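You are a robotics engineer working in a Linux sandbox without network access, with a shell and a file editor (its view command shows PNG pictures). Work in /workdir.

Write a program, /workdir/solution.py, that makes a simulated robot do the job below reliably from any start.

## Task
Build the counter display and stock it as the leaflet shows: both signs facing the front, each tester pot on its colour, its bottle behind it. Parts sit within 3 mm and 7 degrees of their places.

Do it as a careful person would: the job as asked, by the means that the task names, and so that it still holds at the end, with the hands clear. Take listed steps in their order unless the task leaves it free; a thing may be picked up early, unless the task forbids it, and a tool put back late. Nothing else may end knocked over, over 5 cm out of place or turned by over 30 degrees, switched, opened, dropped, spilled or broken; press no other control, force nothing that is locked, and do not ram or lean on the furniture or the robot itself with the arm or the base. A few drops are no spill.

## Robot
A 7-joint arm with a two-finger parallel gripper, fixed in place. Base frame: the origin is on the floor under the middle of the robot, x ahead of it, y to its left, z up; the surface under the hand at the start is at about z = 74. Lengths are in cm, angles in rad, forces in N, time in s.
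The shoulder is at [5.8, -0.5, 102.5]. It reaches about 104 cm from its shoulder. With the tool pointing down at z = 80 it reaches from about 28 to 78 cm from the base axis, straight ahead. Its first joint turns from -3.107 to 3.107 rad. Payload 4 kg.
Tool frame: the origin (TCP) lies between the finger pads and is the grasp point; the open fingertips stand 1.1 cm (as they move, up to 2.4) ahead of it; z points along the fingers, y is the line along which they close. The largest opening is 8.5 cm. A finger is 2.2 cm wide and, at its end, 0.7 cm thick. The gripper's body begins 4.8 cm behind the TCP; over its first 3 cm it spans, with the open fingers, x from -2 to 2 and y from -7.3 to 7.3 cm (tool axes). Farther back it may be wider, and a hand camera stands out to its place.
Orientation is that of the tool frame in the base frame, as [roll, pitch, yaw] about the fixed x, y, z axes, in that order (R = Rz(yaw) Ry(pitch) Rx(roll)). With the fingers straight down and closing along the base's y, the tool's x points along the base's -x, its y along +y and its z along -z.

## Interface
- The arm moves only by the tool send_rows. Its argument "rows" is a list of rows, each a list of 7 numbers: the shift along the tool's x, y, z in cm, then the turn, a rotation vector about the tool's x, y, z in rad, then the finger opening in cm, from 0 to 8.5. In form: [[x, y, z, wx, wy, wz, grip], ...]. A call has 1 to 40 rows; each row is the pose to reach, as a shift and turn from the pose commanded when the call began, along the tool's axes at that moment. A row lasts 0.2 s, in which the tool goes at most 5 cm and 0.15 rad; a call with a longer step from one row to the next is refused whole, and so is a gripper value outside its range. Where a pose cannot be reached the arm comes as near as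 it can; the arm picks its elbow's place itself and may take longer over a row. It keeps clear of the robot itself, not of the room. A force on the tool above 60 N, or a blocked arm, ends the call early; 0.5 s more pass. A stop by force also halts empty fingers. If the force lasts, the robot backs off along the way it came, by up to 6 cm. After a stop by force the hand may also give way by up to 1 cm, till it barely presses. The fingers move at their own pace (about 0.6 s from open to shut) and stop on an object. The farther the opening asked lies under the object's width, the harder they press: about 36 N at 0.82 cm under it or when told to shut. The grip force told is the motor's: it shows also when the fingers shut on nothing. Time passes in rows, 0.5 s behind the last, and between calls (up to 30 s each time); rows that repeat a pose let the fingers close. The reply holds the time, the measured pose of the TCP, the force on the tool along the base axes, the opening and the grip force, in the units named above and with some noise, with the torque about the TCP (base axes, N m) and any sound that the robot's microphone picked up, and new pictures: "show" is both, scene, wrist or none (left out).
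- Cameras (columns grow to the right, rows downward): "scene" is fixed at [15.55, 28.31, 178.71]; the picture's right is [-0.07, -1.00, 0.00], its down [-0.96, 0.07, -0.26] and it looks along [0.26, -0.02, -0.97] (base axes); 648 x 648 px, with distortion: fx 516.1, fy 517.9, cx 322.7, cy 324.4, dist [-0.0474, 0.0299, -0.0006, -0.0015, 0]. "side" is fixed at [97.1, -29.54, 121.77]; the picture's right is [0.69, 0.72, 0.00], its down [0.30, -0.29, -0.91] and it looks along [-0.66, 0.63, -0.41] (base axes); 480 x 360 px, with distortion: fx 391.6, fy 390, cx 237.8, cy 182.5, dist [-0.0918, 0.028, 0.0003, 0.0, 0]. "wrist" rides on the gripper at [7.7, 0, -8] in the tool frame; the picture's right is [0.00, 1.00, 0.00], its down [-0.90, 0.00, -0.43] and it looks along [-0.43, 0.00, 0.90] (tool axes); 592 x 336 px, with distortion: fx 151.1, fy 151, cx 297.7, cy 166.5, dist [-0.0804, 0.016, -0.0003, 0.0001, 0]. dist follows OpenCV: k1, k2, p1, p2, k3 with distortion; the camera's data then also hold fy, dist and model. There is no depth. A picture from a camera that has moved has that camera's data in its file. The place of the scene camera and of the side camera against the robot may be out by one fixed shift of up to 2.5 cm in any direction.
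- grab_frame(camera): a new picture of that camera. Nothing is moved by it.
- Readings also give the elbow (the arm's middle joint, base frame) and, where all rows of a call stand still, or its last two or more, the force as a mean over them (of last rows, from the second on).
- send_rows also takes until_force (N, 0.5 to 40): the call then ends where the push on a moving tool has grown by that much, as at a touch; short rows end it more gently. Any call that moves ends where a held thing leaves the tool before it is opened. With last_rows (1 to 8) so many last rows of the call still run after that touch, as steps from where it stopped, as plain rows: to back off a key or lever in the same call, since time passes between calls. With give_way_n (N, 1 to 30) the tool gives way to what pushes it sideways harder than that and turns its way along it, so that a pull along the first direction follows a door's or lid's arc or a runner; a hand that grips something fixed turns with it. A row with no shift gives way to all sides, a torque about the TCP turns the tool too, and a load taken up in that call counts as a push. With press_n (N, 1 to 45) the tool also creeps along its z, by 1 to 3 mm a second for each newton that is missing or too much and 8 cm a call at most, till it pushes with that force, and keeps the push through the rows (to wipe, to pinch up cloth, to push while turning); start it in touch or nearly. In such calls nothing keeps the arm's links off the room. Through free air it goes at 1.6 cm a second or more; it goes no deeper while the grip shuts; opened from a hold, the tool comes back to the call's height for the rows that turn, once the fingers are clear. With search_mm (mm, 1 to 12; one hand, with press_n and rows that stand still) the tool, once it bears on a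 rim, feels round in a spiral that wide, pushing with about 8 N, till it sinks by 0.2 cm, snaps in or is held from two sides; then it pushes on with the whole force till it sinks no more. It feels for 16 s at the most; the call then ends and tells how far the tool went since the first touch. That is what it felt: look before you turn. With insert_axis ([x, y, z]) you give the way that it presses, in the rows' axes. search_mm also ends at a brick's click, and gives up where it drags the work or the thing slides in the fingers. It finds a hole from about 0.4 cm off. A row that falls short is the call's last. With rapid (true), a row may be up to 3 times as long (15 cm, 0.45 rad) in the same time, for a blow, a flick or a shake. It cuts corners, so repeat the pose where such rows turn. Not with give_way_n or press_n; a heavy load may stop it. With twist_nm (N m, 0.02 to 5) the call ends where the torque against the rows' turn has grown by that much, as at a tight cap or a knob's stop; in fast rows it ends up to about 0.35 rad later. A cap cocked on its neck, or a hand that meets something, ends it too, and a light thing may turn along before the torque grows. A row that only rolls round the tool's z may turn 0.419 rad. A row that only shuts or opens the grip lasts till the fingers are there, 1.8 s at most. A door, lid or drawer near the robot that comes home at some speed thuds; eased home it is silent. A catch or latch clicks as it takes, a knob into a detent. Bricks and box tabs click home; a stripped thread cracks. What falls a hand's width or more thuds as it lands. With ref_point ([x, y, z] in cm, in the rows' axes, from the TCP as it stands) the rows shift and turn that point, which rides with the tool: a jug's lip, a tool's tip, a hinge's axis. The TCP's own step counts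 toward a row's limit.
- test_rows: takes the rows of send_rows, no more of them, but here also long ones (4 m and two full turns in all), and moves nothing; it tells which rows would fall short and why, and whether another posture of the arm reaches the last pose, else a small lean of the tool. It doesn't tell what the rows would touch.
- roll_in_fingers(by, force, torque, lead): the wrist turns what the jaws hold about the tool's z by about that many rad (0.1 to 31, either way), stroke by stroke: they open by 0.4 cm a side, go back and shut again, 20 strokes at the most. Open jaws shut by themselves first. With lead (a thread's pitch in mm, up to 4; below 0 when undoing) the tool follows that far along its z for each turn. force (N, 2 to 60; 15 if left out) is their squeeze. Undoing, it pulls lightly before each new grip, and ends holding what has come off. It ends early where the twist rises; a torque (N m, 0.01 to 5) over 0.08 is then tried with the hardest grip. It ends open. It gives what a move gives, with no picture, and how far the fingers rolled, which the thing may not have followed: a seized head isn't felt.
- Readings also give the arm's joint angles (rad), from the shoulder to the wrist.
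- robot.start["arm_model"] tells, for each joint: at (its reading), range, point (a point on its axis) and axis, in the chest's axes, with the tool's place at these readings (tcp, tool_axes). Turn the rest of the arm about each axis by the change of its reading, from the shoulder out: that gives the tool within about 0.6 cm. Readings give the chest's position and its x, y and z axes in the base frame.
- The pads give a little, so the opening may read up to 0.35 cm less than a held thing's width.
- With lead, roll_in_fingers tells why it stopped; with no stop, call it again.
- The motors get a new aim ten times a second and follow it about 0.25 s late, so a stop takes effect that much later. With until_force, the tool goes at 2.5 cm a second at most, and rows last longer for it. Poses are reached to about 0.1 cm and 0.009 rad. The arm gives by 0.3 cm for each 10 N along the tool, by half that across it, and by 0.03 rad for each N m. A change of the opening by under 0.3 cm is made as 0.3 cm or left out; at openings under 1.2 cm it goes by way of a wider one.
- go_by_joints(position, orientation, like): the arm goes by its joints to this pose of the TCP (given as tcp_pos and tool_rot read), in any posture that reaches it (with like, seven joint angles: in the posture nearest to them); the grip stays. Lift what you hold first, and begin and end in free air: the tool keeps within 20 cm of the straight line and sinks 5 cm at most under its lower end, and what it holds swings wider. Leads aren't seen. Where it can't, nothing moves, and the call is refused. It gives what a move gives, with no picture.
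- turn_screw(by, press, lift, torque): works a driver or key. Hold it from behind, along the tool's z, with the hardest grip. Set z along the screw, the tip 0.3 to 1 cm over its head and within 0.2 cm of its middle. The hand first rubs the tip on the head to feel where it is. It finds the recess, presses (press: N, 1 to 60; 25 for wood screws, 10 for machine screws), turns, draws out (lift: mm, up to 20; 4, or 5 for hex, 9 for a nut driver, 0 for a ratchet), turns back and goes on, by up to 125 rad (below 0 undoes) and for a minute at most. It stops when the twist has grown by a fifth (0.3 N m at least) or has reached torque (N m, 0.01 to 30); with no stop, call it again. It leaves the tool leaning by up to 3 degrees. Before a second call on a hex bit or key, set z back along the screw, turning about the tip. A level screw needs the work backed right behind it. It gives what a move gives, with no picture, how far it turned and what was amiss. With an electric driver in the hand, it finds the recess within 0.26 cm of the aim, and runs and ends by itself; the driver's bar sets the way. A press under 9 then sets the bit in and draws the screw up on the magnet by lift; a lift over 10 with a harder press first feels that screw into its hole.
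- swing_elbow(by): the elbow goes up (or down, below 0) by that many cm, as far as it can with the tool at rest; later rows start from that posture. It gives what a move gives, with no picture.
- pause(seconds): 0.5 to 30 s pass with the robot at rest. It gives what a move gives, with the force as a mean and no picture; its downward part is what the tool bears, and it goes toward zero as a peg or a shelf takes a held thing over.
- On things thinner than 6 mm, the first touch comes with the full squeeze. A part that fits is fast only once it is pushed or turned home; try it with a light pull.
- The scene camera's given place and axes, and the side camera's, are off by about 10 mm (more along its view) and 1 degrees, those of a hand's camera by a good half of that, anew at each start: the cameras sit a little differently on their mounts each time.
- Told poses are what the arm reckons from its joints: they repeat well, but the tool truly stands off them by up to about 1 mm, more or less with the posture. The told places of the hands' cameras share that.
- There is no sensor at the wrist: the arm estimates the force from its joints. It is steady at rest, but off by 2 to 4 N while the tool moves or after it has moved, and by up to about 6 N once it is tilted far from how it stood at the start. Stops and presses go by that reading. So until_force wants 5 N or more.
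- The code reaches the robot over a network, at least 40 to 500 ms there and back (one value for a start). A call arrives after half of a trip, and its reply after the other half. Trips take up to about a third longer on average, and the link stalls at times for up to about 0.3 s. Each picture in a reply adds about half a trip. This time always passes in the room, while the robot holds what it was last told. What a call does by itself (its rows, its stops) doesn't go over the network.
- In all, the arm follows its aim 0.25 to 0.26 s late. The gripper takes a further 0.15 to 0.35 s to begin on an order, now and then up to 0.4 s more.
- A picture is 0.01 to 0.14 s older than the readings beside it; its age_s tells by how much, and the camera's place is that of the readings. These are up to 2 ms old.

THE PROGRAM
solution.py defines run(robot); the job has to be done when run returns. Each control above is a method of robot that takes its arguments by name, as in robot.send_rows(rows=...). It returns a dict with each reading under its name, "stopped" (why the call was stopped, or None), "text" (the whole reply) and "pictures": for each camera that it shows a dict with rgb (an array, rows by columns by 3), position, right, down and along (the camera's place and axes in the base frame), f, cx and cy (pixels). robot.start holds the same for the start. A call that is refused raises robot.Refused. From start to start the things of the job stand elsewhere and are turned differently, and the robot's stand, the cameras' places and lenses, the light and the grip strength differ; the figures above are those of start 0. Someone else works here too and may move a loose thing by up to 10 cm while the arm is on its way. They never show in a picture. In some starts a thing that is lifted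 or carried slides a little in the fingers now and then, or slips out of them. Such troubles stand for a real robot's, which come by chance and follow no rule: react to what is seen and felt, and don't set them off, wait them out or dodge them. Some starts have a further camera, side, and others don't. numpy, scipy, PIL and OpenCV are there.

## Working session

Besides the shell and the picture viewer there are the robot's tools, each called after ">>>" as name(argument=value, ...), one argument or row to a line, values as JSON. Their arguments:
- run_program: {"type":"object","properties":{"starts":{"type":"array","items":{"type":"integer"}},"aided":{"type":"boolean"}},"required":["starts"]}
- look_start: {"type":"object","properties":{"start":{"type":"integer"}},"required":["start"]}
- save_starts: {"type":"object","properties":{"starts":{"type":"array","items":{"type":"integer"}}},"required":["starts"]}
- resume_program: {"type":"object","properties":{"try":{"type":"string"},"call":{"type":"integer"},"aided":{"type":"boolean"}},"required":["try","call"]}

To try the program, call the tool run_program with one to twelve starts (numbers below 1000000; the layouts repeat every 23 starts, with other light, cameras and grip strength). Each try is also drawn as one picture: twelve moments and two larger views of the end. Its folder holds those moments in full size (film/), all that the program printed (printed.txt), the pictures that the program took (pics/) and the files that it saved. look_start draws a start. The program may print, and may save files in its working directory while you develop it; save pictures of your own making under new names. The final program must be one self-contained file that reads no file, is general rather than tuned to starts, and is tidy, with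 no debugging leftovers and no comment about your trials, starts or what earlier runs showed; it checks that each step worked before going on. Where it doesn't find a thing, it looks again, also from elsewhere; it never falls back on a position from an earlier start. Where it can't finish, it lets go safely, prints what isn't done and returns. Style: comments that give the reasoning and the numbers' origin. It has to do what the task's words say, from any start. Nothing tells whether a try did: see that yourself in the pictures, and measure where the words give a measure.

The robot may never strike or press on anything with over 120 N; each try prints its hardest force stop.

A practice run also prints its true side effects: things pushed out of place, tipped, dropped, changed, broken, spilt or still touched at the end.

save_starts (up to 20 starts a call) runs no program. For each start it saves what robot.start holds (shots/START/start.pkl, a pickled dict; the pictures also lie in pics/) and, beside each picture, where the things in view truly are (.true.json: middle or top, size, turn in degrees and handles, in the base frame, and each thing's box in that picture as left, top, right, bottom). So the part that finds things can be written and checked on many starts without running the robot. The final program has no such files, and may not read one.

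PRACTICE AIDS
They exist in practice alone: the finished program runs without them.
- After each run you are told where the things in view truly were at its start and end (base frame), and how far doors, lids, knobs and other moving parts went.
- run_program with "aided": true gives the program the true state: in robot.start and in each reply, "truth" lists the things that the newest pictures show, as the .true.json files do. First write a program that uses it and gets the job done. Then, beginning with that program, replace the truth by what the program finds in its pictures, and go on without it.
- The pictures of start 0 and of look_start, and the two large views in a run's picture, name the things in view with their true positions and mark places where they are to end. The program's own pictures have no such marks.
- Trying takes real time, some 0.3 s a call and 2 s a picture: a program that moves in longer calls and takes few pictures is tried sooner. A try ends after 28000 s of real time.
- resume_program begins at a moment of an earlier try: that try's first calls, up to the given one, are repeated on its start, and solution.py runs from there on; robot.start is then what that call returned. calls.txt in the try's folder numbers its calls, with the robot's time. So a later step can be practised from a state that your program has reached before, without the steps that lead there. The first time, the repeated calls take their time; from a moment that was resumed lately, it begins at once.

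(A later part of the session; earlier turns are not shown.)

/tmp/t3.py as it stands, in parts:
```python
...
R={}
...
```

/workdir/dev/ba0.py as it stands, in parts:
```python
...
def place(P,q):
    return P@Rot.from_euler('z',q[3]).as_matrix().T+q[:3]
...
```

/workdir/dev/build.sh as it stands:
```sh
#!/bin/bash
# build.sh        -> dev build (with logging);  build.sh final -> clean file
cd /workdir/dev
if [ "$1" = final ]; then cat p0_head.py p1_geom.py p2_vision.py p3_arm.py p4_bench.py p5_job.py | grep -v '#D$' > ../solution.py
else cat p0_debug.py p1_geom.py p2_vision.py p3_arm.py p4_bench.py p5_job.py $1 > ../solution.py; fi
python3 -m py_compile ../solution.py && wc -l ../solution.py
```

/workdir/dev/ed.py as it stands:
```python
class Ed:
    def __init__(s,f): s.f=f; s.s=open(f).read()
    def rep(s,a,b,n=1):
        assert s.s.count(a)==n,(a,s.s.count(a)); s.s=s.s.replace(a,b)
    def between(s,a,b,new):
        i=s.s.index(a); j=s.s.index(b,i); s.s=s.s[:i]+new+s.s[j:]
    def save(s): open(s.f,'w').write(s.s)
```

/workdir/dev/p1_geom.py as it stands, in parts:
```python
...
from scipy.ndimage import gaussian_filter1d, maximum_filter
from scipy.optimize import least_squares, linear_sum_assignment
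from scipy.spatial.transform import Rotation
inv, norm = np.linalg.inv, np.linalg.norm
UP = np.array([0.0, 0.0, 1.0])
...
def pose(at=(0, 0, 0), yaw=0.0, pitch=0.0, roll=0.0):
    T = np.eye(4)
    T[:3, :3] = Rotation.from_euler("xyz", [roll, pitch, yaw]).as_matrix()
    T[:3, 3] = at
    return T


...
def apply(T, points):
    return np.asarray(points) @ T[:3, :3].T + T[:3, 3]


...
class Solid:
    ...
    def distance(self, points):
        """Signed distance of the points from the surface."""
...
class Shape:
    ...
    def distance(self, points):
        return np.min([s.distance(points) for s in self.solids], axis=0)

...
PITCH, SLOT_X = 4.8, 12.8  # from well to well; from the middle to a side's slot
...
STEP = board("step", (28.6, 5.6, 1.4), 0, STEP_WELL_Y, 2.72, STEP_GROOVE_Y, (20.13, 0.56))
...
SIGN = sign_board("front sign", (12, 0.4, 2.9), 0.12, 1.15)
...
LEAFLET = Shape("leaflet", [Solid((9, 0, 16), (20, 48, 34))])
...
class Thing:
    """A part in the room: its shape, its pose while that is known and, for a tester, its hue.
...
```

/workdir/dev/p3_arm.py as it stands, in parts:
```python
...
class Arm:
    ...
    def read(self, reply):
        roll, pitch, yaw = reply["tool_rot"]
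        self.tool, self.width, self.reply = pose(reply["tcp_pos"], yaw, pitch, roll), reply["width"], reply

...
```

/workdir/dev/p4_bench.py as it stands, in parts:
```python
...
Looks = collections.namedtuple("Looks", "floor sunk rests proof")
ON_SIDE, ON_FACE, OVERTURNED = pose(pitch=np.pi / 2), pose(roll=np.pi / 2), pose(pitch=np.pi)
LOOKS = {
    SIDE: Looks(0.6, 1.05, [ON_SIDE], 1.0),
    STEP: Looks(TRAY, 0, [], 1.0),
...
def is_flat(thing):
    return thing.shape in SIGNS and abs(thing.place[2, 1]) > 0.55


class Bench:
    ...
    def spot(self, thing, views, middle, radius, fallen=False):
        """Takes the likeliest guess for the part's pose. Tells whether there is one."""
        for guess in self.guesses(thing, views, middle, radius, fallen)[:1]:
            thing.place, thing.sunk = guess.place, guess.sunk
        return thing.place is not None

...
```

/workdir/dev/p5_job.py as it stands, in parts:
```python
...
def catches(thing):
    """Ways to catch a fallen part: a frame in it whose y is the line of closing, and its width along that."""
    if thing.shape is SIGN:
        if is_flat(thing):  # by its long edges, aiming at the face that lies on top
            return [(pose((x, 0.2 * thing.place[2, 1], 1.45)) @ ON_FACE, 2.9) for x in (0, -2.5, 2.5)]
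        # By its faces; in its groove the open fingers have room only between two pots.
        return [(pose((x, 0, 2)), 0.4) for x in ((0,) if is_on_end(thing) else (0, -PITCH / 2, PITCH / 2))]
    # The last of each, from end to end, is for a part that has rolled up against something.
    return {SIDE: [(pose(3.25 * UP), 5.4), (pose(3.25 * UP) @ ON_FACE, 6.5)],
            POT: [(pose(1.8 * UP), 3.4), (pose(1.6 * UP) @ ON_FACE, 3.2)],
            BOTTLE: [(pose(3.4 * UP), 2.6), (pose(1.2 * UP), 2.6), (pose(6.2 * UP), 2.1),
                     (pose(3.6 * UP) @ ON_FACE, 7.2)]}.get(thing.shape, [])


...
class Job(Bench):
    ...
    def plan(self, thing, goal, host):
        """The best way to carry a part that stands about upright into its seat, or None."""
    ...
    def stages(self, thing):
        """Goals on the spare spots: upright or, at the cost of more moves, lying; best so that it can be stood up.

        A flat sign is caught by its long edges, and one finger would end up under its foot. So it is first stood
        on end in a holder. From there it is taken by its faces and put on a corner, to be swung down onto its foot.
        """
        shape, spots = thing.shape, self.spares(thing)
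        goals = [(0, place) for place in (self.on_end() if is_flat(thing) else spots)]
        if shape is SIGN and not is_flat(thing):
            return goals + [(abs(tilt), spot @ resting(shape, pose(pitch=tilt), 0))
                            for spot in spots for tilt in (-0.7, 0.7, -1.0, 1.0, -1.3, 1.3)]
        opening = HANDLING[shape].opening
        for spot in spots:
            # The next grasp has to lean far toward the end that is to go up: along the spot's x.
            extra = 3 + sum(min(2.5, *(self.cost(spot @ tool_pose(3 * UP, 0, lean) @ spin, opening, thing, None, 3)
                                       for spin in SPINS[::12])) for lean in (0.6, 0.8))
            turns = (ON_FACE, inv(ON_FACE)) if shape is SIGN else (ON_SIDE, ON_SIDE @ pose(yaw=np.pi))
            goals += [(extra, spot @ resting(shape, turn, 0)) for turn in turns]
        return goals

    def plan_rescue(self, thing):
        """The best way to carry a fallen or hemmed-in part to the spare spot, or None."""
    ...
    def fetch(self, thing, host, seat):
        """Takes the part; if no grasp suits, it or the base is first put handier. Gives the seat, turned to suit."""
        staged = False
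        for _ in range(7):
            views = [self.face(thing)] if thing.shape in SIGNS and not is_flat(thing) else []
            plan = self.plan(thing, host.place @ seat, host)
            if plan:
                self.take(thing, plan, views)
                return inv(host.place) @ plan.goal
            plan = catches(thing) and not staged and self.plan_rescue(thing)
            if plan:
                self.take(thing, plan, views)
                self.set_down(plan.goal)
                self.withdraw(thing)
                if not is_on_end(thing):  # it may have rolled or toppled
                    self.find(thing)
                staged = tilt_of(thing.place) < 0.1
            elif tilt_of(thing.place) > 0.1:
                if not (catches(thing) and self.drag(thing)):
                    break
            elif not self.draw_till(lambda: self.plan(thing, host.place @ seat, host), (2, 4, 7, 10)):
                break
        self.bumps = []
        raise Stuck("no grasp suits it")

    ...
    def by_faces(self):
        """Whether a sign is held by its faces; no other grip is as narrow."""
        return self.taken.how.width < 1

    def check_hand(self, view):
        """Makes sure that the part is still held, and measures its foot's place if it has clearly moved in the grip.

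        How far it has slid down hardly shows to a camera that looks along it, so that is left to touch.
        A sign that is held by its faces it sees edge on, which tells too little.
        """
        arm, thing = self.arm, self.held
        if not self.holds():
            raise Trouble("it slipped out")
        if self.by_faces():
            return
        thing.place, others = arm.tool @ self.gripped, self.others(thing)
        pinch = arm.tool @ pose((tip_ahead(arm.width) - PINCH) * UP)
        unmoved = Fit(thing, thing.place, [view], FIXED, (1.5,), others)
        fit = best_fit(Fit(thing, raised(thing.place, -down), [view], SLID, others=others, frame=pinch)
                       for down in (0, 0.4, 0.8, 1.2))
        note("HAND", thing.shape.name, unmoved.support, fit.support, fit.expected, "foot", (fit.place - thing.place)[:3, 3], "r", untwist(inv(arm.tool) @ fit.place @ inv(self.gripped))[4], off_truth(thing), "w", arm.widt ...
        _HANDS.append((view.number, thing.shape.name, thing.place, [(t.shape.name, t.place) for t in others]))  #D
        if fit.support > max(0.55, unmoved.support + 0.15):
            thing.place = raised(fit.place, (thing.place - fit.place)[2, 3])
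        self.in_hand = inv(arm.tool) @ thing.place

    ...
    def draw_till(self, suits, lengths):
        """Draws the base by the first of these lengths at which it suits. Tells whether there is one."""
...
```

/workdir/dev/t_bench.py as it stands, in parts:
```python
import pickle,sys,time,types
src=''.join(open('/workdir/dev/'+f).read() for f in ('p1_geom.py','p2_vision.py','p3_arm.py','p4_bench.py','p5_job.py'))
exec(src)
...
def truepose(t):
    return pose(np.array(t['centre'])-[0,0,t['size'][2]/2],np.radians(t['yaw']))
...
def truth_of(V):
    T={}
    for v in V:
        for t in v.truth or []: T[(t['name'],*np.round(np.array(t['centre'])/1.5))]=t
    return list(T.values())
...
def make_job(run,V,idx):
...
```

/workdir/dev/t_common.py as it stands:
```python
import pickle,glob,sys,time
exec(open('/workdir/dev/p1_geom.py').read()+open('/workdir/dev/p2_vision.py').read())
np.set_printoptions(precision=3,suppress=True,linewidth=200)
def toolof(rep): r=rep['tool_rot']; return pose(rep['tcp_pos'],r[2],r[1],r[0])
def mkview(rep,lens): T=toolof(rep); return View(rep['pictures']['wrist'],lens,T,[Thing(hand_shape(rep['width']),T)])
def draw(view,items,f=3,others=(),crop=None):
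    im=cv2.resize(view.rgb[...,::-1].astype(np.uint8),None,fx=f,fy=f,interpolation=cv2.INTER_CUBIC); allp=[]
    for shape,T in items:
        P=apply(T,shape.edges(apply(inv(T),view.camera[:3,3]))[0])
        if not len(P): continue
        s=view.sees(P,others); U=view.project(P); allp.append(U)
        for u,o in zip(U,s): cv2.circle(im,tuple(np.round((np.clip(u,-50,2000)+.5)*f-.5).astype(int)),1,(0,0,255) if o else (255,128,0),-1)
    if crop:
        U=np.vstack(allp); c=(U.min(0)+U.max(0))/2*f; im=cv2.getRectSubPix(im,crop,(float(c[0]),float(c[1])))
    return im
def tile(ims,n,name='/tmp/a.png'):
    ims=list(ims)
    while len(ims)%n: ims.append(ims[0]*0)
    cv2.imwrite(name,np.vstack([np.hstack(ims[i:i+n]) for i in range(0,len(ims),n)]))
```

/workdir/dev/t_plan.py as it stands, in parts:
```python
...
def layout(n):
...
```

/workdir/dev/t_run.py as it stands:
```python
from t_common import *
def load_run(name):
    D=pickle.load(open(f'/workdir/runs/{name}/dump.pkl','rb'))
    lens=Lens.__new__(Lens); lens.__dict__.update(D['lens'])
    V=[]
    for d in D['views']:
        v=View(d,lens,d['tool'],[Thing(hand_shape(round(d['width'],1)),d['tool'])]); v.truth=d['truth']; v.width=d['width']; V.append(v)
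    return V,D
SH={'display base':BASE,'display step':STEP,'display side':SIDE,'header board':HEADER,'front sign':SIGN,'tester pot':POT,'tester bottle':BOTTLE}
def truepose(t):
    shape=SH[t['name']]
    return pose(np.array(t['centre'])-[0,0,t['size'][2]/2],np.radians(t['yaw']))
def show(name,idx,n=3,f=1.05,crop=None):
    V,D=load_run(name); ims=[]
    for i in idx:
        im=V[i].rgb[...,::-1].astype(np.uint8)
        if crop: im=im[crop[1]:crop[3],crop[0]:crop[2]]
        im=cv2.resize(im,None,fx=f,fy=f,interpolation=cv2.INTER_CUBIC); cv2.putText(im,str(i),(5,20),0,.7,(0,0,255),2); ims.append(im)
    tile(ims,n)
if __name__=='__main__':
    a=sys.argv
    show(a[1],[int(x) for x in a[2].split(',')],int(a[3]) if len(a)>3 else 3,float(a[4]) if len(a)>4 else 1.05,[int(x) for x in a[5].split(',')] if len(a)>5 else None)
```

```bash
cd /workdir/dev; export OMP_NUM_THREADS=1; python3 - <<'EOF'
from t_run import *
ims=[]
for run,idx in (('027_start44',(29,30)),('027_start41',(22,23))):
    V,D=load_run(run)
    for i in idx:
        im=V[i].rgb[...,::-1].astype(np.uint8)[20:280,120:480]
        im=cv2.resize(im,None,fx=1.6,fy=1.6,interpolation=cv2.INTER_CUBIC); cv2.putText(im,run[-2:]+':'+str(i),(5,20),0,.7,(0,0,255),2); ims.append(im)
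tile(ims,2)
EOF
sed -n 1,266p p2_vision.py | sed -n 95,260p
```

```text
        self.found = at[i] + offset[:, None] * self.normals
        self.fall = -slope[i, j].sum(1) / b / np.sqrt(3)  # 1 where it gets darker outward

    def misses(self, place):
        """Pixels from each found edge to the model's. Bright faces bloom a little over dark ones."""
        gap = ((self.view.project(apply(place, self.points)) - self.found) * self.normals).sum(1)
        return gap + self.view.lens.fix[9] * self.fall


class Fit:
    """A shape's pose fitted to the edges in some views.

    `slack` is the doubt in the guess, in cm along and rad about the axes of `frame`, which is the shape's
    own unless given. `support` is the share of the edges due to be seen that were found in place.
    """

    def __init__(self, thing, guess, views, slack, reaches=(5, 3, 2, 1.5), others=(), frame=None):
        frame = guess if frame is None else frame
        slack, v, within = np.array(slack, float), np.zeros(6), inv(frame) @ guess
        for reach in reaches:
            matches = [Match(view, thing, frame @ twist(v) @ within, reach, others) for view in views]
            for scale in (reach / 2, reach / 4, reach / 5):
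                places = [frame @ twist(v + d) @ within for d in np.vstack([np.zeros(6), 1e-4 * np.eye(6)])]
                miss, *moved = (np.concatenate([m.misses(place) for m in matches]) for place in places)
                slopes = (np.array(moved) - miss) / 1e-4
                # Neighbouring points share their errors, so each counts as good to one pixel only.
                weighed = slopes / (1 + (miss / scale) ** 2)
                v = v - np.linalg.solve(weighed @ slopes.T + np.diag(slack ** -2), weighed @ miss + v / slack ** 2)
        self.place, self.expected = frame @ twist(v) @ within, sum(m.expected for m in matches)
        miss = np.concatenate([m.misses(self.place) for m in matches])
        self.support = (1 / (1 + (miss / 0.8) ** 4)).sum() / max(self.expected, 25 * len(views))


def best_fit(fits):
    return max(fits, key=lambda fit: fit.support)


def calibrate(lens, sightings):
    """Corrects the lens so that all views agree on the level base; gives the base's pose.

    A sighting is a view with the base's pose as that view alone shows it. Views with the hand turned
    and leaning tell the mount's errors from the base's place.
    """
    slack = np.array([1, 1, 1.5, 0.015, 0.015, 0.015, 0.003, 1, 1, 0.3, 9, 9, 3, 0.3])
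    matches = [Match(view, Thing(BASE), seen, 2) for view, seen in sightings]
    guess = pose(sightings[0][1][:3, 3], yaw_of(sightings[0][1]))
    x = np.r_[lens.fix, np.zeros(4)]

    def settle(x):
        lens.correct(x[:10].copy())
        return guess @ pose(x[10:13], x[13])

    def misses(x, scale):
        base = settle(x)
        miss = np.concatenate([m.misses(base) for m in matches])
        return np.r_[np.sign(miss) * scale * np.sqrt(np.log1p((miss / scale) ** 2)), x / slack]

    for scale in (3, 0.5):
        x = least_squares(misses, x, args=(scale,), x_scale=slack, max_nfev=15).x
        matches = [Match(view, Thing(BASE), settle(x), 1.5) for view, _ in sightings]
    return settle(x)


def hue_of(rgb):
    """The colour less its grey, as a complex number: its angle is the hue, its size the saturation."""
    r, g, b = rgb[..., 0], rgb[..., 1], rgb[..., 2]
    return (r - (g + b) / 2 + 0.866j * (g - b)) / (rgb.max(-1) + 30)


def likeness(thing, rgb):
    """A value that is higher on the thing's top than around it; 1 is a clear contrast."""
    if thing.hue is not None:
        turned = hue_of(rgb) * np.exp(-1j * thing.hue)
        return np.maximum(turned.real - 0.9 * np.abs(turned.imag), 0) / 0.04
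    if thing.shape.holes:
        return (2.5 * rgb[..., 0] - 1.5 * rgb[..., 2]) / 25  # wood: bright, and more red than blue
    return rgb.min(-1) / 15  # white


def candidates(thing, rest, views, middle, radius, count):
    """The likeliest poses, best first, of a thing that rests as `rest`, but for a shift and a turn about z.

    The views are laid onto level cuts through the thing, where they agree on the cut only; its
    outline is then compared with every place and turn.
    """
    shape = thing.shape
    cell, blur = (0.3, 1.3) if shape.holes else (0.2, 0.9)
    solids = shape.solids if thing.hue is None else shape.tinted
    skin = apply(rest, np.vstack([solid.skin() for solid in solids]))
    low, high = skin[:, 2].min(), skin[:, 2].max() - 0.01
    standing = abs(rest[2, 2]) > 0.5
    # A bottle's pale cap alone is too faint; a lying tester is widest at its axis.
    shares = (0.5,) if shape.is_round and not standing else (1, 0.8, 0.6) if shape is BOTTLE else (1,)

    def outline(picture):
        return cv2.GaussianBlur(picture, (0, 0), blur) - cv2.GaussianBlur(picture, (0, 0), 3 * blur)

    def plane(extent, share):
        line = np.arange(-int(extent / cell), int(extent / cell) + 1) * cell
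        return np.stack([*np.meshgrid(line, line), np.full((len(line),) * 2, low + share * (high - low))], -1)

    size = norm(skin[:, :2], axis=1).max()
    total, weight = 0, 0.5 * len(shares)
    for share, view in itertools.product(shares, views):
        ground = plane(radius + size, share) + [middle[0], middle[1], 0]
        free = cv2.resize(view.sees(ground[::4, ::4]).astype(np.float32), ground.shape[:2])
        total = total + free * np.tanh(outline(likeness(thing, view.sample(view.project(ground)))))
        weight = weight + free
    evidence = (total / weight).astype(np.float32)
    cut = apply(inv(rest), plane(size + 1.5, shares[len(shares) // 2]))
    inside = np.min([solid.distance(cut) for solid in solids], axis=0)
    for hole in shape.holes:
        inside = np.maximum(inside, -hole.distance(cut))
    stencil = (inside < 0).astype(np.float32)
    printed = shape.dark and rest[2, :3] @ shape.face > 0.5
    if printed:  # the print is darker than the table, and about as dark as the mat
        stencil[shape.dark.distance(cut) < 0] = -0.5
    stencil = outline(cv2.GaussianBlur(stencil, (0, 0), 0.5))
    stencil /= np.abs(stencil).sum()
    lopsided = shape.holes or printed or shape.is_round and not standing
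    span = 2 * np.pi if lopsided else 0 if shape.is_round else np.pi
    best, best_yaw = np.full(evidence.shape, -1, np.float32), np.zeros(evidence.shape)
    for yaw in np.arange(0, span + 1e-3, 2 * cell / size):  # from turn to turn the ends move by 2 cells
        turn = cv2.getRotationMatrix2D((len(stencil) // 2,) * 2, -np.degrees(yaw), 1)
        score = cv2.filter2D(evidence, -1, cv2.warpAffine(stencil, turn, stencil.shape), borderType=0)
        best_yaw[score > best] = yaw
        best = np.maximum(best, score)
    peaks = np.argwhere((best == maximum_filter(best, int(2 / cell))) & (best > 0.05))
    peaks = sorted(map(tuple, peaks), key=lambda k: -best[k])[:count]
    return [(pose((*ground[k][:2], 0), best_yaw[k]) @ rest, best[k]) for k in peaks]


def foot_line(views, frame, length):
    """The clearest line ahead of the frame where a grey shadow ends at something bright: its pose and score (0..1)."""
    cell = 0.25
    ground = apply(frame, np.stack(np.meshgrid(np.arange(0, 30, cell), np.arange(-50, 50, cell), 0), -1)[:, :, 0])
    total, weight = 0, 0.5
    for view in views:
        rgb = view.sample(view.project(ground))
        free = cv2.resize(view.sees(ground[::4, ::4]).astype(np.float32), ground.shape[1::-1])
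        rise = gaussian_filter1d(np.log(rgb[..., 0].clip(0) + 30), 1.5, axis=1, order=1) / cell
        grey = np.roll(abs(hue_of(rgb)) < 0.15, 5, axis=1)  # the edge of a coloured mat does not count
        total, weight = total + free * grey * np.tanh(rise / 0.1), weight + free
    evidence, half, found = (total / weight).astype(np.float32), int(length / 2 / cell), []
    for yaw in np.arange(-0.6, 0.6, 0.015):
        stencil, end = np.zeros((2 * half + 1,) * 2, np.float32), half * np.array([-np.sin(yaw), np.cos(yaw)])
        cv2.line(stencil, np.int32(np.round(half - end)), np.int32(np.round(half + end)), 1)
        score = cv2.filter2D(evidence, -1, stencil / stencil.sum(), borderType=0)
        found.append((pose(ground.reshape(-1, 3)[score.argmax()], yaw_of(frame) + yaw), score.max()))
    return max(found, key=lambda pair: pair[1])


def colour_at(points, views, others=()):
    """The median colour of these points over all views; black where none sees them."""
    colours = np.vstack([view.sample(view.project(points)[None])[0][view.sees(points, others)] for view in views])
    return np.median(colours, axis=0) if len(colours) else np.zeros(3)


def has_its_hue(thing, place, views, others):
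    """Whether a tester there would show its own colour. The five hues lie 0.9 rad or more apart."""
    skin = np.vstack([solid.skin() for solid in thing.shape.tinted])
    hue = hue_of(colour_at(apply(place, skin[skin[:, 2] > 0.7 * thing.shape.height]), views,
                           [*others, Thing(thing.shape, place)]))
    return abs(hue) > 0.04 and abs(wrap(np.angle(hue) - thing.hue)) < 0.45
```

View /tmp/a.png

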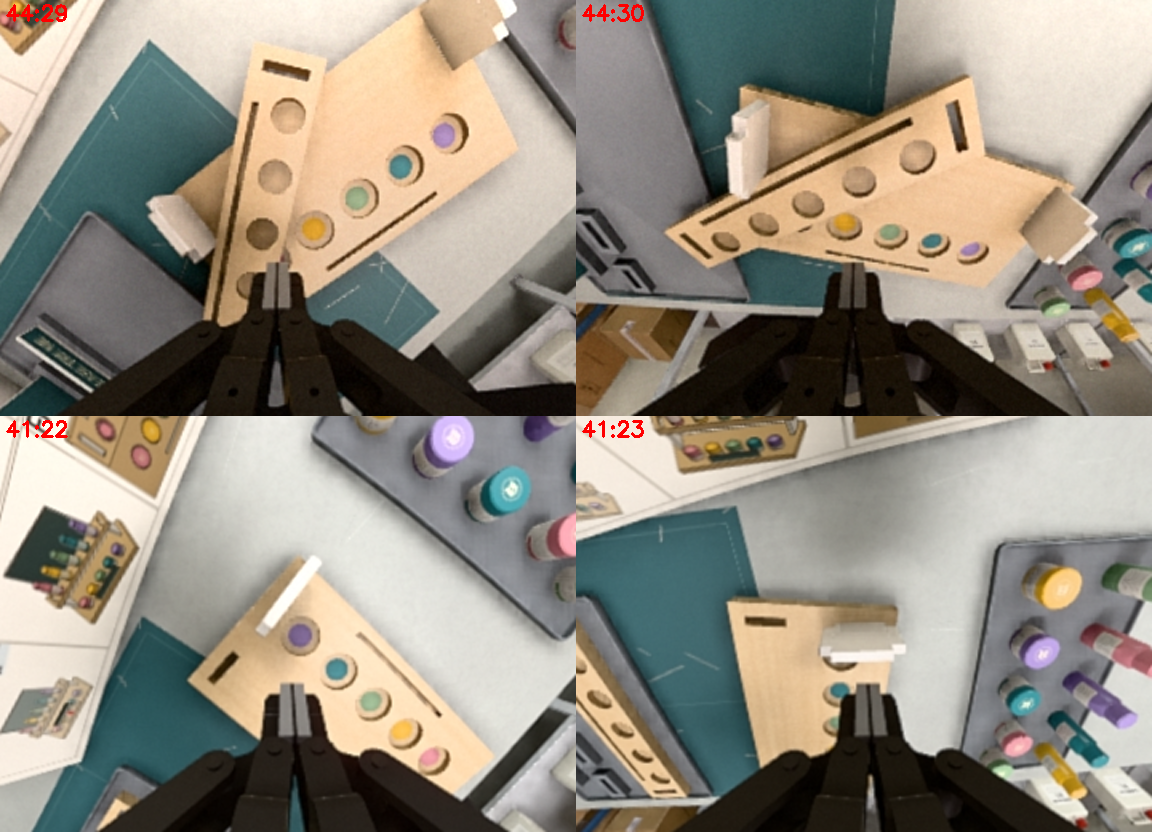

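```bash
cd /workdir/dev; sed -n 95,196p p1_geom.py; sed -n 1,40p t_resc.py
```

```text
        return grid * self.half + self.middle

    def wires(self, eye):
        """Points and tangents of all lines that may form the outline seen from the eye."""
        points, tangents = [], []
        if self.is_round:
            toward = eye - self.middle
            graze = np.arccos(min(1.0, self.half[0] / max(np.hypot(*toward[:2]), 1e-6)))
            for s in (-1, 1):
                ring = around(28)
                points.append(ring * self.half[0] + s * self.half[2] * UP)
                tangents.append(np.cross(UP, ring))
                a = np.arctan2(toward[1], toward[0]) + s * graze
                line = spread(2 * self.half[2])[:, None] * UP
                points.append(line + self.half[0] * np.array([np.cos(a), np.sin(a), 0]))
                tangents.append(np.tile(UP, (len(line), 1)))
        else:
            for k, s, t in itertools.product(range(3), (-1, 1), (-1, 1)):
                line = spread(2 * self.half[k])[:, None] * np.eye(3)[k]
                points.append(line + np.roll([0, s, t], k) * self.half)
                tangents.append(np.tile(np.eye(3)[k], (len(line), 1)))
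        return np.vstack(points) + self.middle, np.vstack(tangents)


def spread(length):
    """Places along a line; they keep off its corners, which the lens's blur rounds."""
    n = int(np.clip(length / 0.3, 2, 28))
    return np.linspace(-1, 1, n) * max(length / 2 - 0.2, length / 8)


def around(n):
    a = np.arange(n) * 2 * np.pi / n
    return np.stack([np.cos(a), np.sin(a), 0 * a], 1)


def rectangle(middle, width, height, sign, across=(0, 1, 0)):
    """Points on a rectangle, and at each the way from its brighter to its darker side."""
    x, y = np.array([1.0, 0, 0]), np.array(across, float)
    points, ways = [], []
    for s, (a, la, b, lb) in itertools.product((-1, 1), ((x, width, y, height), (y, height, x, width))):
        line = spread(la)[:, None] * a + s * b * lb / 2 + middle
        points.append(line)
        ways.append(np.tile(sign * s * b, (len(line), 1)))
    return np.vstack(points), np.vstack(ways)


def circle(middle, diameter, sign):
    return around(20) * diameter / 2 + middle, sign * around(20)


class Shape:
    """A part's model. Its origin is the middle of its underside, its front is -y, the fingers close along y.

    `rims` are lines of known contrast on the face whose normal is `face`; `holes` are cut out of the top; `tinted`
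    are the solids that show a tester's colour; `dark` is a sign's print; `seam` is the height of a lid's lower edge.
    """

    def __init__(self, name, solids, rims=(), face=UP, holes=(), tinted=None, dark=None, seam=None):
        self.name, self.solids, self.face, self.holes, self.seam = name, solids, np.array(face, float), holes, seam
        self.rims = [np.vstack([r[k] for r in rims] + [np.zeros((0, 3))]) for k in (0, 1)]
        self.tinted, self.dark, self.is_round = tinted or solids, dark, solids[0].is_round
        self.height = max(s.middle[2] + s.half[2] for s in solids)
        self.half = np.r_[np.max([s.half[:2] for s in solids], axis=0), self.height / 2]

    def skin(self):
        points = np.vstack([s.skin() for s in self.solids])
        return points[self.distance(points) > -0.05]

    def blocks(self, eye, points, grow=0.0, upto=1.0):
        return np.any([s.blocks(eye, points, grow, upto) for s in self.solids], axis=0)

    def distance(self, points):
        return np.min([s.distance(points) for s in self.solids], axis=0)

    def edges(self, eye):
        """The edges seen from the eye: points, tangents, ways outward, and which are darker outward."""
        points, ways = self.rims
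        facing = unit(eye - points) @ self.face > 0.25  # seen flatter, neighbouring rims run together
        lines = [(points[facing], np.cross(self.face, ways[facing]), ways[facing], True)]
        if self.seam:
            ring = around(28)
            points = ring * self.half[0] + self.seam * UP
            facing = (unit(eye - points) * ring).sum(1) > 0.25
            lines.append((points[facing], np.cross(UP, ring[facing]), np.tile(UP, (facing.sum(), 1)), False))
        if not self.holes:  # a wooden board's lower edges drown in its shadow
            p, t = (np.vstack(a) for a in zip(*(s.wires(eye) for s in self.solids)))
            out = unit(np.cross(t, p - eye))
            plus, minus = (self.blocks(eye, p + s * 0.02 * out, upto=9) for s in (1, -1))
            out[plus] *= -1
            lines.append((p[plus != minus], t[plus != minus], out[plus != minus], False))
        points, tangents, ways = (np.vstack([line[k] for line in lines]) for k in range(3))
        return points, tangents, ways, np.concatenate([np.full(len(line[0]), line[3]) for line in lines])


# The kit's sizes, measured in close views of the hand camera. Each hole is about 0.06 cm wider
# than what goes into it.
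PITCH, SLOT_X = 4.8, 12.8  # from well to well; from the middle to a side's slot
BASE_SLOT_Y, BASE_WELL_Y, BASE_GROOVE_Y = 4.3, -2.6, -6.3
STEP_WELL_Y, STEP_GROOVE_Y = -0.9, 1.8
STEP_TOP = 1.8 + 4.5 + 1.4  # over the table, when the step lies on the sides' shoulders

from t_plan import *
# random fallen poses on the open table near the base; how often is there a plan, and how long does it take
def trial(n,seed):
    rng=np.random.default_rng(seed); job=setup(n); k=rng.choice([0,1,4,6,8,9,11,13])
    for thing,host,seat in job.steps[:k]:
        thing.home=thing.place; thing.place=host.place@seat; thing.host=host
    thing,host,seat=job.steps[k]; thing.home=thing.place; thing.sunk=0
    rests=LOOKS[thing.shape].rests; turn=rests[rng.integers(len(rests))]
    for _ in range(500):
        t=rng.uniform(-.1,1); p=thing.home[:3,3]*(1-t)+t*job.base.middle+rng.normal(0,6,3)
        place=pose((p[0],p[1],0),rng.uniform(0,7))@resting(thing.shape,turn,74.0+rng.choice([0,.4]))
        P=apply(place,thing.shape.skin)
        if min(o.distance(P).min() for o in job.others(thing)+[job.leaflet])>0.0: break
    thing.place=place; out=[thing.shape.name,'tilt%d'%np.degrees(tilt_of(place)),'gap%.1f'%min(o.distance(P).min() for o in job.others(thing))]
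    for _ in range(4):
        t0=time.time(); p=job.plan(thing,host.place@seat,host)
        if p: out.append('PLAN %.1f (%.0fs)'%(p.cost,time.time()-t0)); break
        p=job.plan_rescue(thing)
        if not p: out.append('NONE (%.0fs) at %s leaf %.1f base %.1f'%(time.time()-t0,thing.middle.round(1),job.leaflet.distance(thing.middle[None])[0],job.base.distance(thing.middle[None])[0])); break
        tool=p.start@p.grasp; ys=abs(p.grasp[:3,1]).round(2)
        out.append('resc %.1f w%.1f bite%.2f y%s ->%d (%.0fs)'%(p.cost,p.how.width,p.bite,ys,np.degrees(tilt_of(p.goal)),time.time()-t0)); thing.place=p.goal
    return ' '.join(out)
for s in range(int(sys.argv[1]),int(sys.argv[2])): print(s%23,trial(s%23,s),flush=True)
```

```bash
cd /workdir/dev; export OMP_NUM_THREADS=1; for f in p1_geom p2_vision p3_arm p4_bench p5_job; do cp $f.py v27_$f.txt; done; cat > /tmp/e.py <<'EOF'
from ed import Ed
e=Ed('p4_bench.py')
e.rep("SIDE: Looks(0.6, 1.05, [ON_SIDE], 1.0),","SIDE: Looks(0.6, 1.05, [ON_SIDE, ON_FACE], 1.0),")
e.save()
e=Ed('p5_job.py')
e.rep('''    # The last of each, from end to end, is for a part that has rolled up against something.
''','''    if thing.shape is STEP:  # off its middle, if a side is in the hand's way there
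        return [(pose((x, 0, 1.05)), 5.6) for x in (-PITCH, PITCH)]
    # The last of each, from end to end, is for a part that has rolled up against something.
''')
e.rep('''        if shape is SIGN and not is_flat(thing):
            return goals +''','''        if shape is STEP:
            return goals
        if shape is SIGN and not is_flat(thing):
            return goals +''')
e.rep('''            elif not self.draw_till(lambda: self.plan(thing, host.place @ seat, host), (2, 4, 7, 10)):
                break
''','''            elif self.base.distance(apply(thing.place, thing.shape.skin)).min() < 0.3:  # it would be drawn along
                break
            elif not self.draw_till(lambda: self.plan(thing, host.place @ seat, host), (2, 4, 7, 10)):
                break
''')
e.save()
EOF
PYTHONPATH=. python3 /tmp/e.py; cat > t_x.py <<'EOF'
from t_bench import *
import t_bench
t_bench.VERBOSE=True
def prep(run,idx,nseated):
    V,D=load_run(run); job=make_job(run,V,idx)
    T=truth_of(V[:12])
    st=[t for t in T if 'step' in t['name']][0]; job.step.place=truepose(st); job.strip=job.step.place.copy()
    job.away=job.strip[:3,0]*np.sign(job.strip[:3,0]@(job.base.middle-job.arm.shoulder))
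    job.leaflet=Thing(LEAFLET,pose(job.base.middle+30*job.away,np.arctan2(*job.away[1::-1])))
    for th,nm in ((job.header,'header'),(job.sign,'sign')): th.place=truepose([t for t in T if nm in t['name']][0])
    for thing,host,seat in job.steps[:nseated]: thing.place=host.place@seat; thing.host=host
    return job,[V[i] for i in idx]
def go(job,thing,views,k):
    c=np.array([t for t in TRUTH if thing.shape.name in t['name']][0]['centre'])
    thing.place=None; job.spot(thing,views,job.base.middle,20,True); _,host,seat=job.steps[k]
    for _ in range(4):
        if job.plan(thing,host.place@seat,host): break
        p=job.plan_rescue(thing)
        if not p: print('NONE'); break
        thing.place=p.goal
for idx in ([17,18,19,20],[21,22,23,24],[27,28,29,30]):
    job,views=prep('027_start41',idx,1); go(job,job.sides[1],views,1)
job,views=prep('027_start44',[28,29,30,31],2); job.step.home=job.step.place; go(job,job.step,views,2)
EOF
python3 t_x.py
```

```text
spot side [(1.25, 0.84, 89, 241), (1.1, 0.63, 1, 203)] 0.12
NONE
spot side [(1.32, 0.86, 90, 236), (1.26, 0.75, 2, 264)] 0.08
NONE
spot side [(1.34, 0.9, 91, 255), (1.19, 0.68, 2, 216), (1.0, 0.52, 0, 110)] 0.13
NONE
spot step [(1.35, 0.97, 0, 1025)] 0.14
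STAGE step 0.738 takes 22 w 5.6 bite 0.8 lean [0.    0.007] 0.001 tilt 0.376 0.0
plan step 0.624 lean -0.0 wind -0.241 -1.551
```

```bash
cd /workdir/dev; export OMP_NUM_THREADS=1; cat > /tmp/e.py <<'EOF'
from ed import Ed
e=Ed('p5_job.py')
e.rep("SIDE: [(pose(3.25 * UP), 5.4), (pose(3.25 * UP) @ ON_FACE, 6.5)],","SIDE: [(pose(3.25 * UP), 5.4), (pose(3.25 * UP, np.pi / 2), 0.8), (pose(3.25 * UP) @ ON_FACE, 6.5)],")
e.rep('"""Whether a sign is held by its faces; no other grip is as narrow."""','"""Whether a plate is held by its faces; no other grip is as narrow."""')
e.rep("A sign that is held by its faces it sees edge on","A plate that is held by its faces it sees edge on")
e.save()
EOF
PYTHONPATH=. python3 /tmp/e.py; python3 t_x.py; (timeout 500 python3 t_resc.py 0 46 > /tmp/resc.txt &  timeout 500 python3 t_plan3.py 0 0 0 1 2 3 4 5 6 7 8 9 10 11 > /tmp/p3.txt; wait); grep -c PLAN /tmp/resc.txt; grep -E "NONE|side" /tmp/resc.txt | cut -c1-190; cat /tmp/p3.txt | cut -c1-150
```

```text
spot side [(1.25, 0.84, 89, 241), (1.1, 0.63, 1, 203)] 0.12
STAGE side 1.019 takes 36 w 0.8 bite 1.257 lean [-0.55   0.009] 1.031 tilt 90.61 0.0
plan side 0.646 lean -0.0 wind 0.026 0.006
spot side [(1.32, 0.86, 90, 236), (1.26, 0.75, 2, 264)] 0.08
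STAGE side 0.953 takes 38 w 0.8 bite 1.257 lean [0.55  0.001] -1.021 tilt 90.014 0.0
plan side 0.646 lean -0.0 wind 0.026 0.006
spot side [(1.34, 0.9, 91, 255), (1.19, 0.68, 2, 216), (1.0, 0.52, 0, 110)] 0.13
STAGE side 0.983 takes 38 w 0.8 bite 1.257 lean [-0.55   0.005] 1.008 tilt 89.257 0.0
plan side 0.646 lean -0.0 wind 0.026 0.006
spot step [(1.35, 0.97, 0, 1025)] 0.14
STAGE step 0.738 takes 22 w 5.6 bite 0.8 lean [0.    0.007] 0.001 tilt 0.376 0.0
plan step 0.624 lean -0.0 wind -0.241 -1.551
44
5 pot tilt180 gap0.5 NONE (1s) at [67.8 19.7 75.6] leaf 24.9 base 10.6
11 side tilt89 gap2.0 resc 2.0 w5.4 bite0.26 y[0. 1. 0.] ->0 (1s) PLAN 0.3 (0s)
14 side tilt89 gap12.8 resc 1.0 w0.8 bite1.26 y[1. 0. 0.] ->0 (1s) PLAN 0.3 (0s)
0 side tilt89 gap0.1 NONE (1s) at [28.6 59.1 76.7] leaf 15.5 base 22.5
4 side tilt89 gap0.9 resc 2.1 w0.8 bite1.21 y[1. 0. 0.] ->0 (1s) PLAN 0.3 (0s)
7 side tilt89 gap1.0 resc 5.1 w6.5 bite0.25 y[0. 0. 1.] ->89 (1s) resc 2.0 w5.4 bite0.26 y[0. 1. 0.] ->0 (1s) PLAN 0.3 (0s)
11 side tilt89 gap0.1 resc 2.9 w5.4 bite0.25 y[0. 1. 0.] ->0 (1s) PLAN 0.6 (0s)
12 side tilt89 gap0.8 resc 2.0 w5.4 bite0.26 y[0. 1. 0.] ->0 (1s) PLAN 0.3 (0s)
14 side tilt89 gap0.3 resc 1.7 w0.8 bite1.35 y[1. 0. 0.] ->0 (1s) PLAN 0.3 (0s)
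15 side tilt89 gap2.1 resc 8.2 w6.5 bite0.30 y[0. 0. 1.] ->89 (1s) resc 1.9 w5.4 bite0.26 y[0. 1. 0.] ->0 (1s) PLAN 0.3 (0s)
19 side tilt89 gap2.1 resc 0.9 w0.8 bite1.26 y[1. 0. 0.] ->0 (1s) PLAN 0.3 (0s)
0  rooms bot1.1 -1.2 -1.2 rows 1157 64s
1  rooms bot1.1 -1.2 bot1.2 rows 1197 72s
2  rooms bot0.7 -0.8 bot1.1 rows 931 50s
3 DRAW3.8 rooms bot0.7 bot0.7 -0.8 rows 827 46s
4  rooms bot1.1 bot1.1 -1.2 rows 740 46s
5  rooms bot1.1 -1.2 -1.2 rows 842 49s
6  rooms -0.6 bot0.8 bot1.1 rows 1057 72s
7  rooms bot1.1 -1.2 -1.2 rows 802 47s
```

```bash
cd /workdir/dev; ./build.sh final; cd ..; awk 'length>120{print FILENAME": "FNR": "length}' solution.py; python3 -m pyflakes solution.py 2>/dev/null; python3 - <<'EOF'
import ast,re,collections
src=open('/workdir/solution.py').read(); tree=ast.parse(src)
names=collections.Counter(re.findall(r'[A-Za-z_][A-Za-z_0-9]*',src))
for n in ast.walk(tree):
    if isinstance(n,(ast.FunctionDef,ast.ClassDef)) and names[n.name]<2: print('unused def',n.name)
    if isinstance(n,ast.Name) and isinstance(n.ctx,ast.Store) and names[n.id]<2: print('unused name',n.id,n.lineno)
    if isinstance(n,ast.Attribute) and isinstance(n.ctx,ast.Store) and names[n.attr]<2: print('unused attr',n.attr,n.lineno)
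    if isinstance(n,ast.alias) and names[(n.asname or n.name)]<2: print('unused import',n.name)
print([l for l in src.splitlines() if re.search(r'\bnote\(|off_truth|dump\(|truth|open\(',l)])
EOF
cp solution.py dev/final_028.py; cat dev/p3_arm.py
```

```text
1789 ../solution.py
unused import linear_sum_assignment
[]


# ---------------------------------------------------------------- moving

class Trouble(Exception):
    """A step did not work as planned."""


class Stuck(Trouble):
    """A trouble that more of the same is unlikely to cure."""


class Halt(Exception):
    """The job cannot go on safely."""


def tool_pose(at, heading, lean=0.0, roll=0.0):
    """Fingers down, the camera's side toward `heading`; `lean` tips the wrist to the camera's side."""
    return pose(at, heading, lean, np.pi + roll)


def angles_of(tool):
    """The tool's heading, lean and roll."""
    return np.array([yaw_of(tool), -np.arcsin(np.clip(tool[2, 0], -1, 1)), np.arctan2(-tool[2, 1], -tool[2, 2])])


def backed(tool, length):
    """The pose drawn back upward, square to the line on which the fingers close."""
    return pose(length * unit(UP - tool[2, 1] * tool[:3, 1])) @ tool


class Arm:
    """Moves the tool to poses in the base frame and keeps the newest readings."""

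    def __init__(self, robot):
        self.robot = robot
        self.read(robot.start)
        model = robot.start["arm_model"]
        joints = np.array(model["point"]) + robot.start["chest position"]
        self.shoulder = joints[1]
        self.upper, self.fore, self.hand = norm(np.diff([*joints[1:6:2], self.tool[:3, 3]], axis=0), axis=1)
        self.wrist_range = model["range"][5][1] - 0.12
        self.grip = 8.5
        self.lens = Lens(robot.start["pictures"]["wrist"], self.tool)

    def read(self, reply):
        roll, pitch, yaw = reply["tool_rot"]
        self.tool, self.width, self.reply = pose(reply["tcp_pos"], yaw, pitch, roll), reply["width"], reply

    def wrist(self, tool):
        return tool[:3, 3] - self.hand * tool[:3, 2] - self.shoulder

    def bearing(self, point):
        return np.arctan2(*(point - self.shoulder)[1::-1])

    def winding(self, tool):
        """About what the last joint reads at this pose."""
        return wrap(angles_of(tool)[0] - self.bearing(self.wrist(tool) + self.shoulder))

    def reaches(self, tool):
        """Whether the arm gets there with its elbow up and bent, and its wrist bent inward and within range."""
        wrist = self.wrist(tool)
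        far, outward = norm(wrist), unit(wrist * [1, 1, 0])
        if far > self.upper + self.fore - 1.5 or norm(wrist[:2]) < 24:
            return False
        dip = np.arccos((far ** 2 + self.fore ** 2 - self.upper ** 2) / (2 * far * self.fore))  # by the law of cosines
        rise = np.arcsin(wrist[2] / far) - dip
        forearm, under = np.cos(rise) * outward + np.sin(rise) * UP, np.sin(rise) * outward - np.cos(rise) * UP
        return forearm @ tool[:3, 2] > np.cos(self.wrist_range) and under @ tool[:3, 2] > 0.1

    def within_reach(self, tool):
        """The pose, if need be leaned by up to 0.4 rad and then shifted, so that the wrist is nearer to mid-range."""
        level = self.wrist(tool) * [1, 1, 0]
        way, eased = (52 - norm(level)) * unit(level), tool
        for k in np.arange(0.01, 1.4, 0.01):
            if self.reaches(eased):
                break
            eased = twist([*tool[:3, 3] + max(k - 0.4, 0) * way, *min(k, 0.4) * np.cross(UP, unit(way))])
            eased[:3, :3] = eased[:3, :3] @ tool[:3, :3]
        return eased

    def path(self, start, goals, pace, eased=False):
        """Poses a row apart on straight lines through the goals; the last joint never passes its stop."""
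        at, angles, poses = start[:3, 3], angles_of(start), []
        last_joint = self.reply["joint angles"][6]
        winding = last_joint + wrap(self.winding(start) - last_joint)
        for goal in goals:
            shift, turn = goal[:3, 3] - at, wrap(angles_of(goal) - angles)
            spin = self.winding(goal) - winding
            spin = wrap(spin) if abs(wrap(spin)) < 0.3 else spin  # no full turn for a small correction
            turn[0], winding = spin + wrap(turn[0] - spin), winding + spin
            rows = max(norm(shift) / pace, norm(turn) / 0.125, 1)
            t = np.linspace(0, 1, 1 + int(np.ceil(rows + 2 * eased)))[1:]
            if eased and len(t) > 3:  # the first and last two rows are shorter, so nothing jerks in the grip
                t = np.cumsum(np.r_[1 / 3, 2 / 3, np.ones(len(t) - 4), 2 / 3, 1 / 3]) / (len(t) - 2)
            poses += [self.within_reach(tool_pose(at + k * shift, *(angles + k * turn))) for k in t]
            at, angles = at + shift, angles + turn
        return poses

    def follow(self, poses, grip=None, show="none", **options):
        """Sends the poses as rows. Tells whether they all ran."""
        self.grip = self.grip if grip is None else float(np.clip(grip, 0, 8.5))
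        poses, before = list(poses), self.tool
        while poses:
            rows = []
            # A rotation vector jumps at half a turn, so a call ends before that.
            while poses and len(rows) < 40 and not (rows and norm(rows[-1][3:6]) > 2.8):
                step = untwist(inv(before) @ poses[0])
                share = max(norm(step[:3]) / 4.8, norm(step[3:]) / 0.14)  # a row may have 5 cm and 0.15 rad
                before = poses.pop(0) if share <= 1 else before @ twist(step / np.ceil(share))
                rows.append([*untwist(inv(self.tool) @ before).tolist(), self.grip])
            try:
                self.read(self.robot.send_rows(rows=rows, show="none" if poses else show, **options))
            except self.robot.Refused as refusal:
                raise Trouble(f"a move was refused: {refusal}") from refusal
            note("rows", len(rows), options, self.reply)  #D
            short, before = untwist(inv(self.tool) @ before), self.tool
            if self.reply["stopped"] or norm(short[:3]) > 1.5 or norm(short[3:]) > 0.06:
                return False
        return True

    def move(self, *goals, pace=4.0, rest=2, **options):
        poses = self.path(self.tool, goals, pace, "until_force" not in options)
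        return self.follow(poses + poses[-1:] * rest, **options)

    def stay(self, rows, **options):
        return self.follow([self.tool] * rows, **options)

    def view_from(self, tool, opening, picture=None):
        picture = picture or self.robot.start["pictures"]["wrist"]
        return View(picture, self.lens, tool, [Thing(hand_shape(round(opening, 1)), tool)])

    def view(self):
        """The hand camera's picture of the last reply, or a new one."""
        pictures = self.reply["pictures"] or {}
        if "wrist" not in pictures:
            pictures = self.robot.grab_frame(camera="wrist")["pictures"]
        view = self.view_from(self.tool, self.width, pictures["wrist"])
        keep_view(view, self)  #D
        return view

    def aimed(self, target, heading, lean, distance):
        """The tool's pose at which the camera has the target that far off, 0.2 rad above the fingers' picture."""
        turned = tool_pose((0, 0, 0), heading, lean)
        camera = turned @ self.lens.mount
        return pose(target - apply(camera, distance * unit(np.array([0, -0.2, 1])))) @ turned
```

```bash
cd /workdir/dev; grep -n "linear_sum" p*.py t_*.py | head; sed -i 's/least_squares, linear_sum_assignment/least_squares/' p1_geom.py; ./build.sh final; head -24 ../solution.py; cp ../solution.py final_028.py
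cat > chk.py <<'EOF'
"""chk.py < text : measures the end state told by run_program against the leaflet's layout."""
import sys,re,numpy as np
def parse(line):
    return [(m[0].strip(),np.array([float(x) for x in m[1].split(',')]),float(m[2]) if m[2] else None) for m in re.findall(r'([a-z ]+) middle \[([^\]]*)\](?:, turned (-?[\d.]+) degrees)?',line)]
def check(line):
    T=parse(line); b=[t for t in T if 'base' in t[0]][0]; a=np.radians(b[2]); R=np.array([[np.cos(a),np.sin(a)],[-np.sin(a),np.cos(a)]])
    out=[];k={'pot':0,'bottle':0}; worst=0
    for n,c,y in T:
        p=np.r_[R@(c-b[1])[:2],c[2]-b[1][2]+74.9]
        if 'base' in n: continue
        if 'side' in n: w=(np.sign(p[0])*12.8,4.3,78.0)
        elif 'step' in n: w=(0,4.3,81.0)
        elif 'header' in n: w=(0,6.1,87.0)
        elif 'sign' in n: w=(0,-6.3,76.4)
        elif 'pot' in n: w=(4.8*(k['pot']-2),-2.6,76.6); k['pot']+=1
        else: w=(4.8*(k['bottle']-2),3.4,84.5); k['bottle']+=1
        d=np.linalg.norm(p-w); worst=max(worst,d)
        dy=(y-b[2]+180)%360-180 if y is not None else 0
        if 'side' in n: dy=(dy+90)%180-90
        if 'tester' in n: dy=0
        if d>0.27 or abs(dy)>3: out.append('%s %.2f %d'%(n,d,dy))
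    return len(T),round(worst,2),out or 'ok'
if __name__=='__main__':
    for line in sys.stdin:
        if 'middle' in line: print(check(line))
EOF
ls ../runs/027_start52
```

```text
p1_geom.py:8:from scipy.optimize import least_squares, linear_sum_assignment
1789 ../solution.py
"""Builds the counter display and stocks it, in the leaflet's order: sides, step, header board, bottles, pots, sign.

All is measured with the hand camera, by fitting the edges of the parts' models to its pictures. The camera is
first corrected on the base, since its told mount is off by ten times the play of the holes. Each part is then
measured from close by, taken, checked in the hand, lowered into its hole till it touches, and looked at in its
seat. What has slipped, fallen or been moved is looked for again and, if need be, stood up on a free spot first.

Lengths are in cm, angles in rad and forces in N; poses are in the robot's base frame unless a name says otherwise.
"""
import collections
import functools
import itertools

import cv2
import numpy as np
from scipy.ndimage import gaussian_filter1d, maximum_filter
from scipy.optimize import least_squares
from scipy.spatial.transform import Rotation

inv, norm = np.linalg.inv, np.linalg.norm
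UP = np.array([0.0, 0.0, 1.0])


# ---------------------------------------------------------------- poses (4 x 4, cm)
calls.txt
dump.pkl
film
film.png
log.txt
pics
printed.txt
solution.py
```

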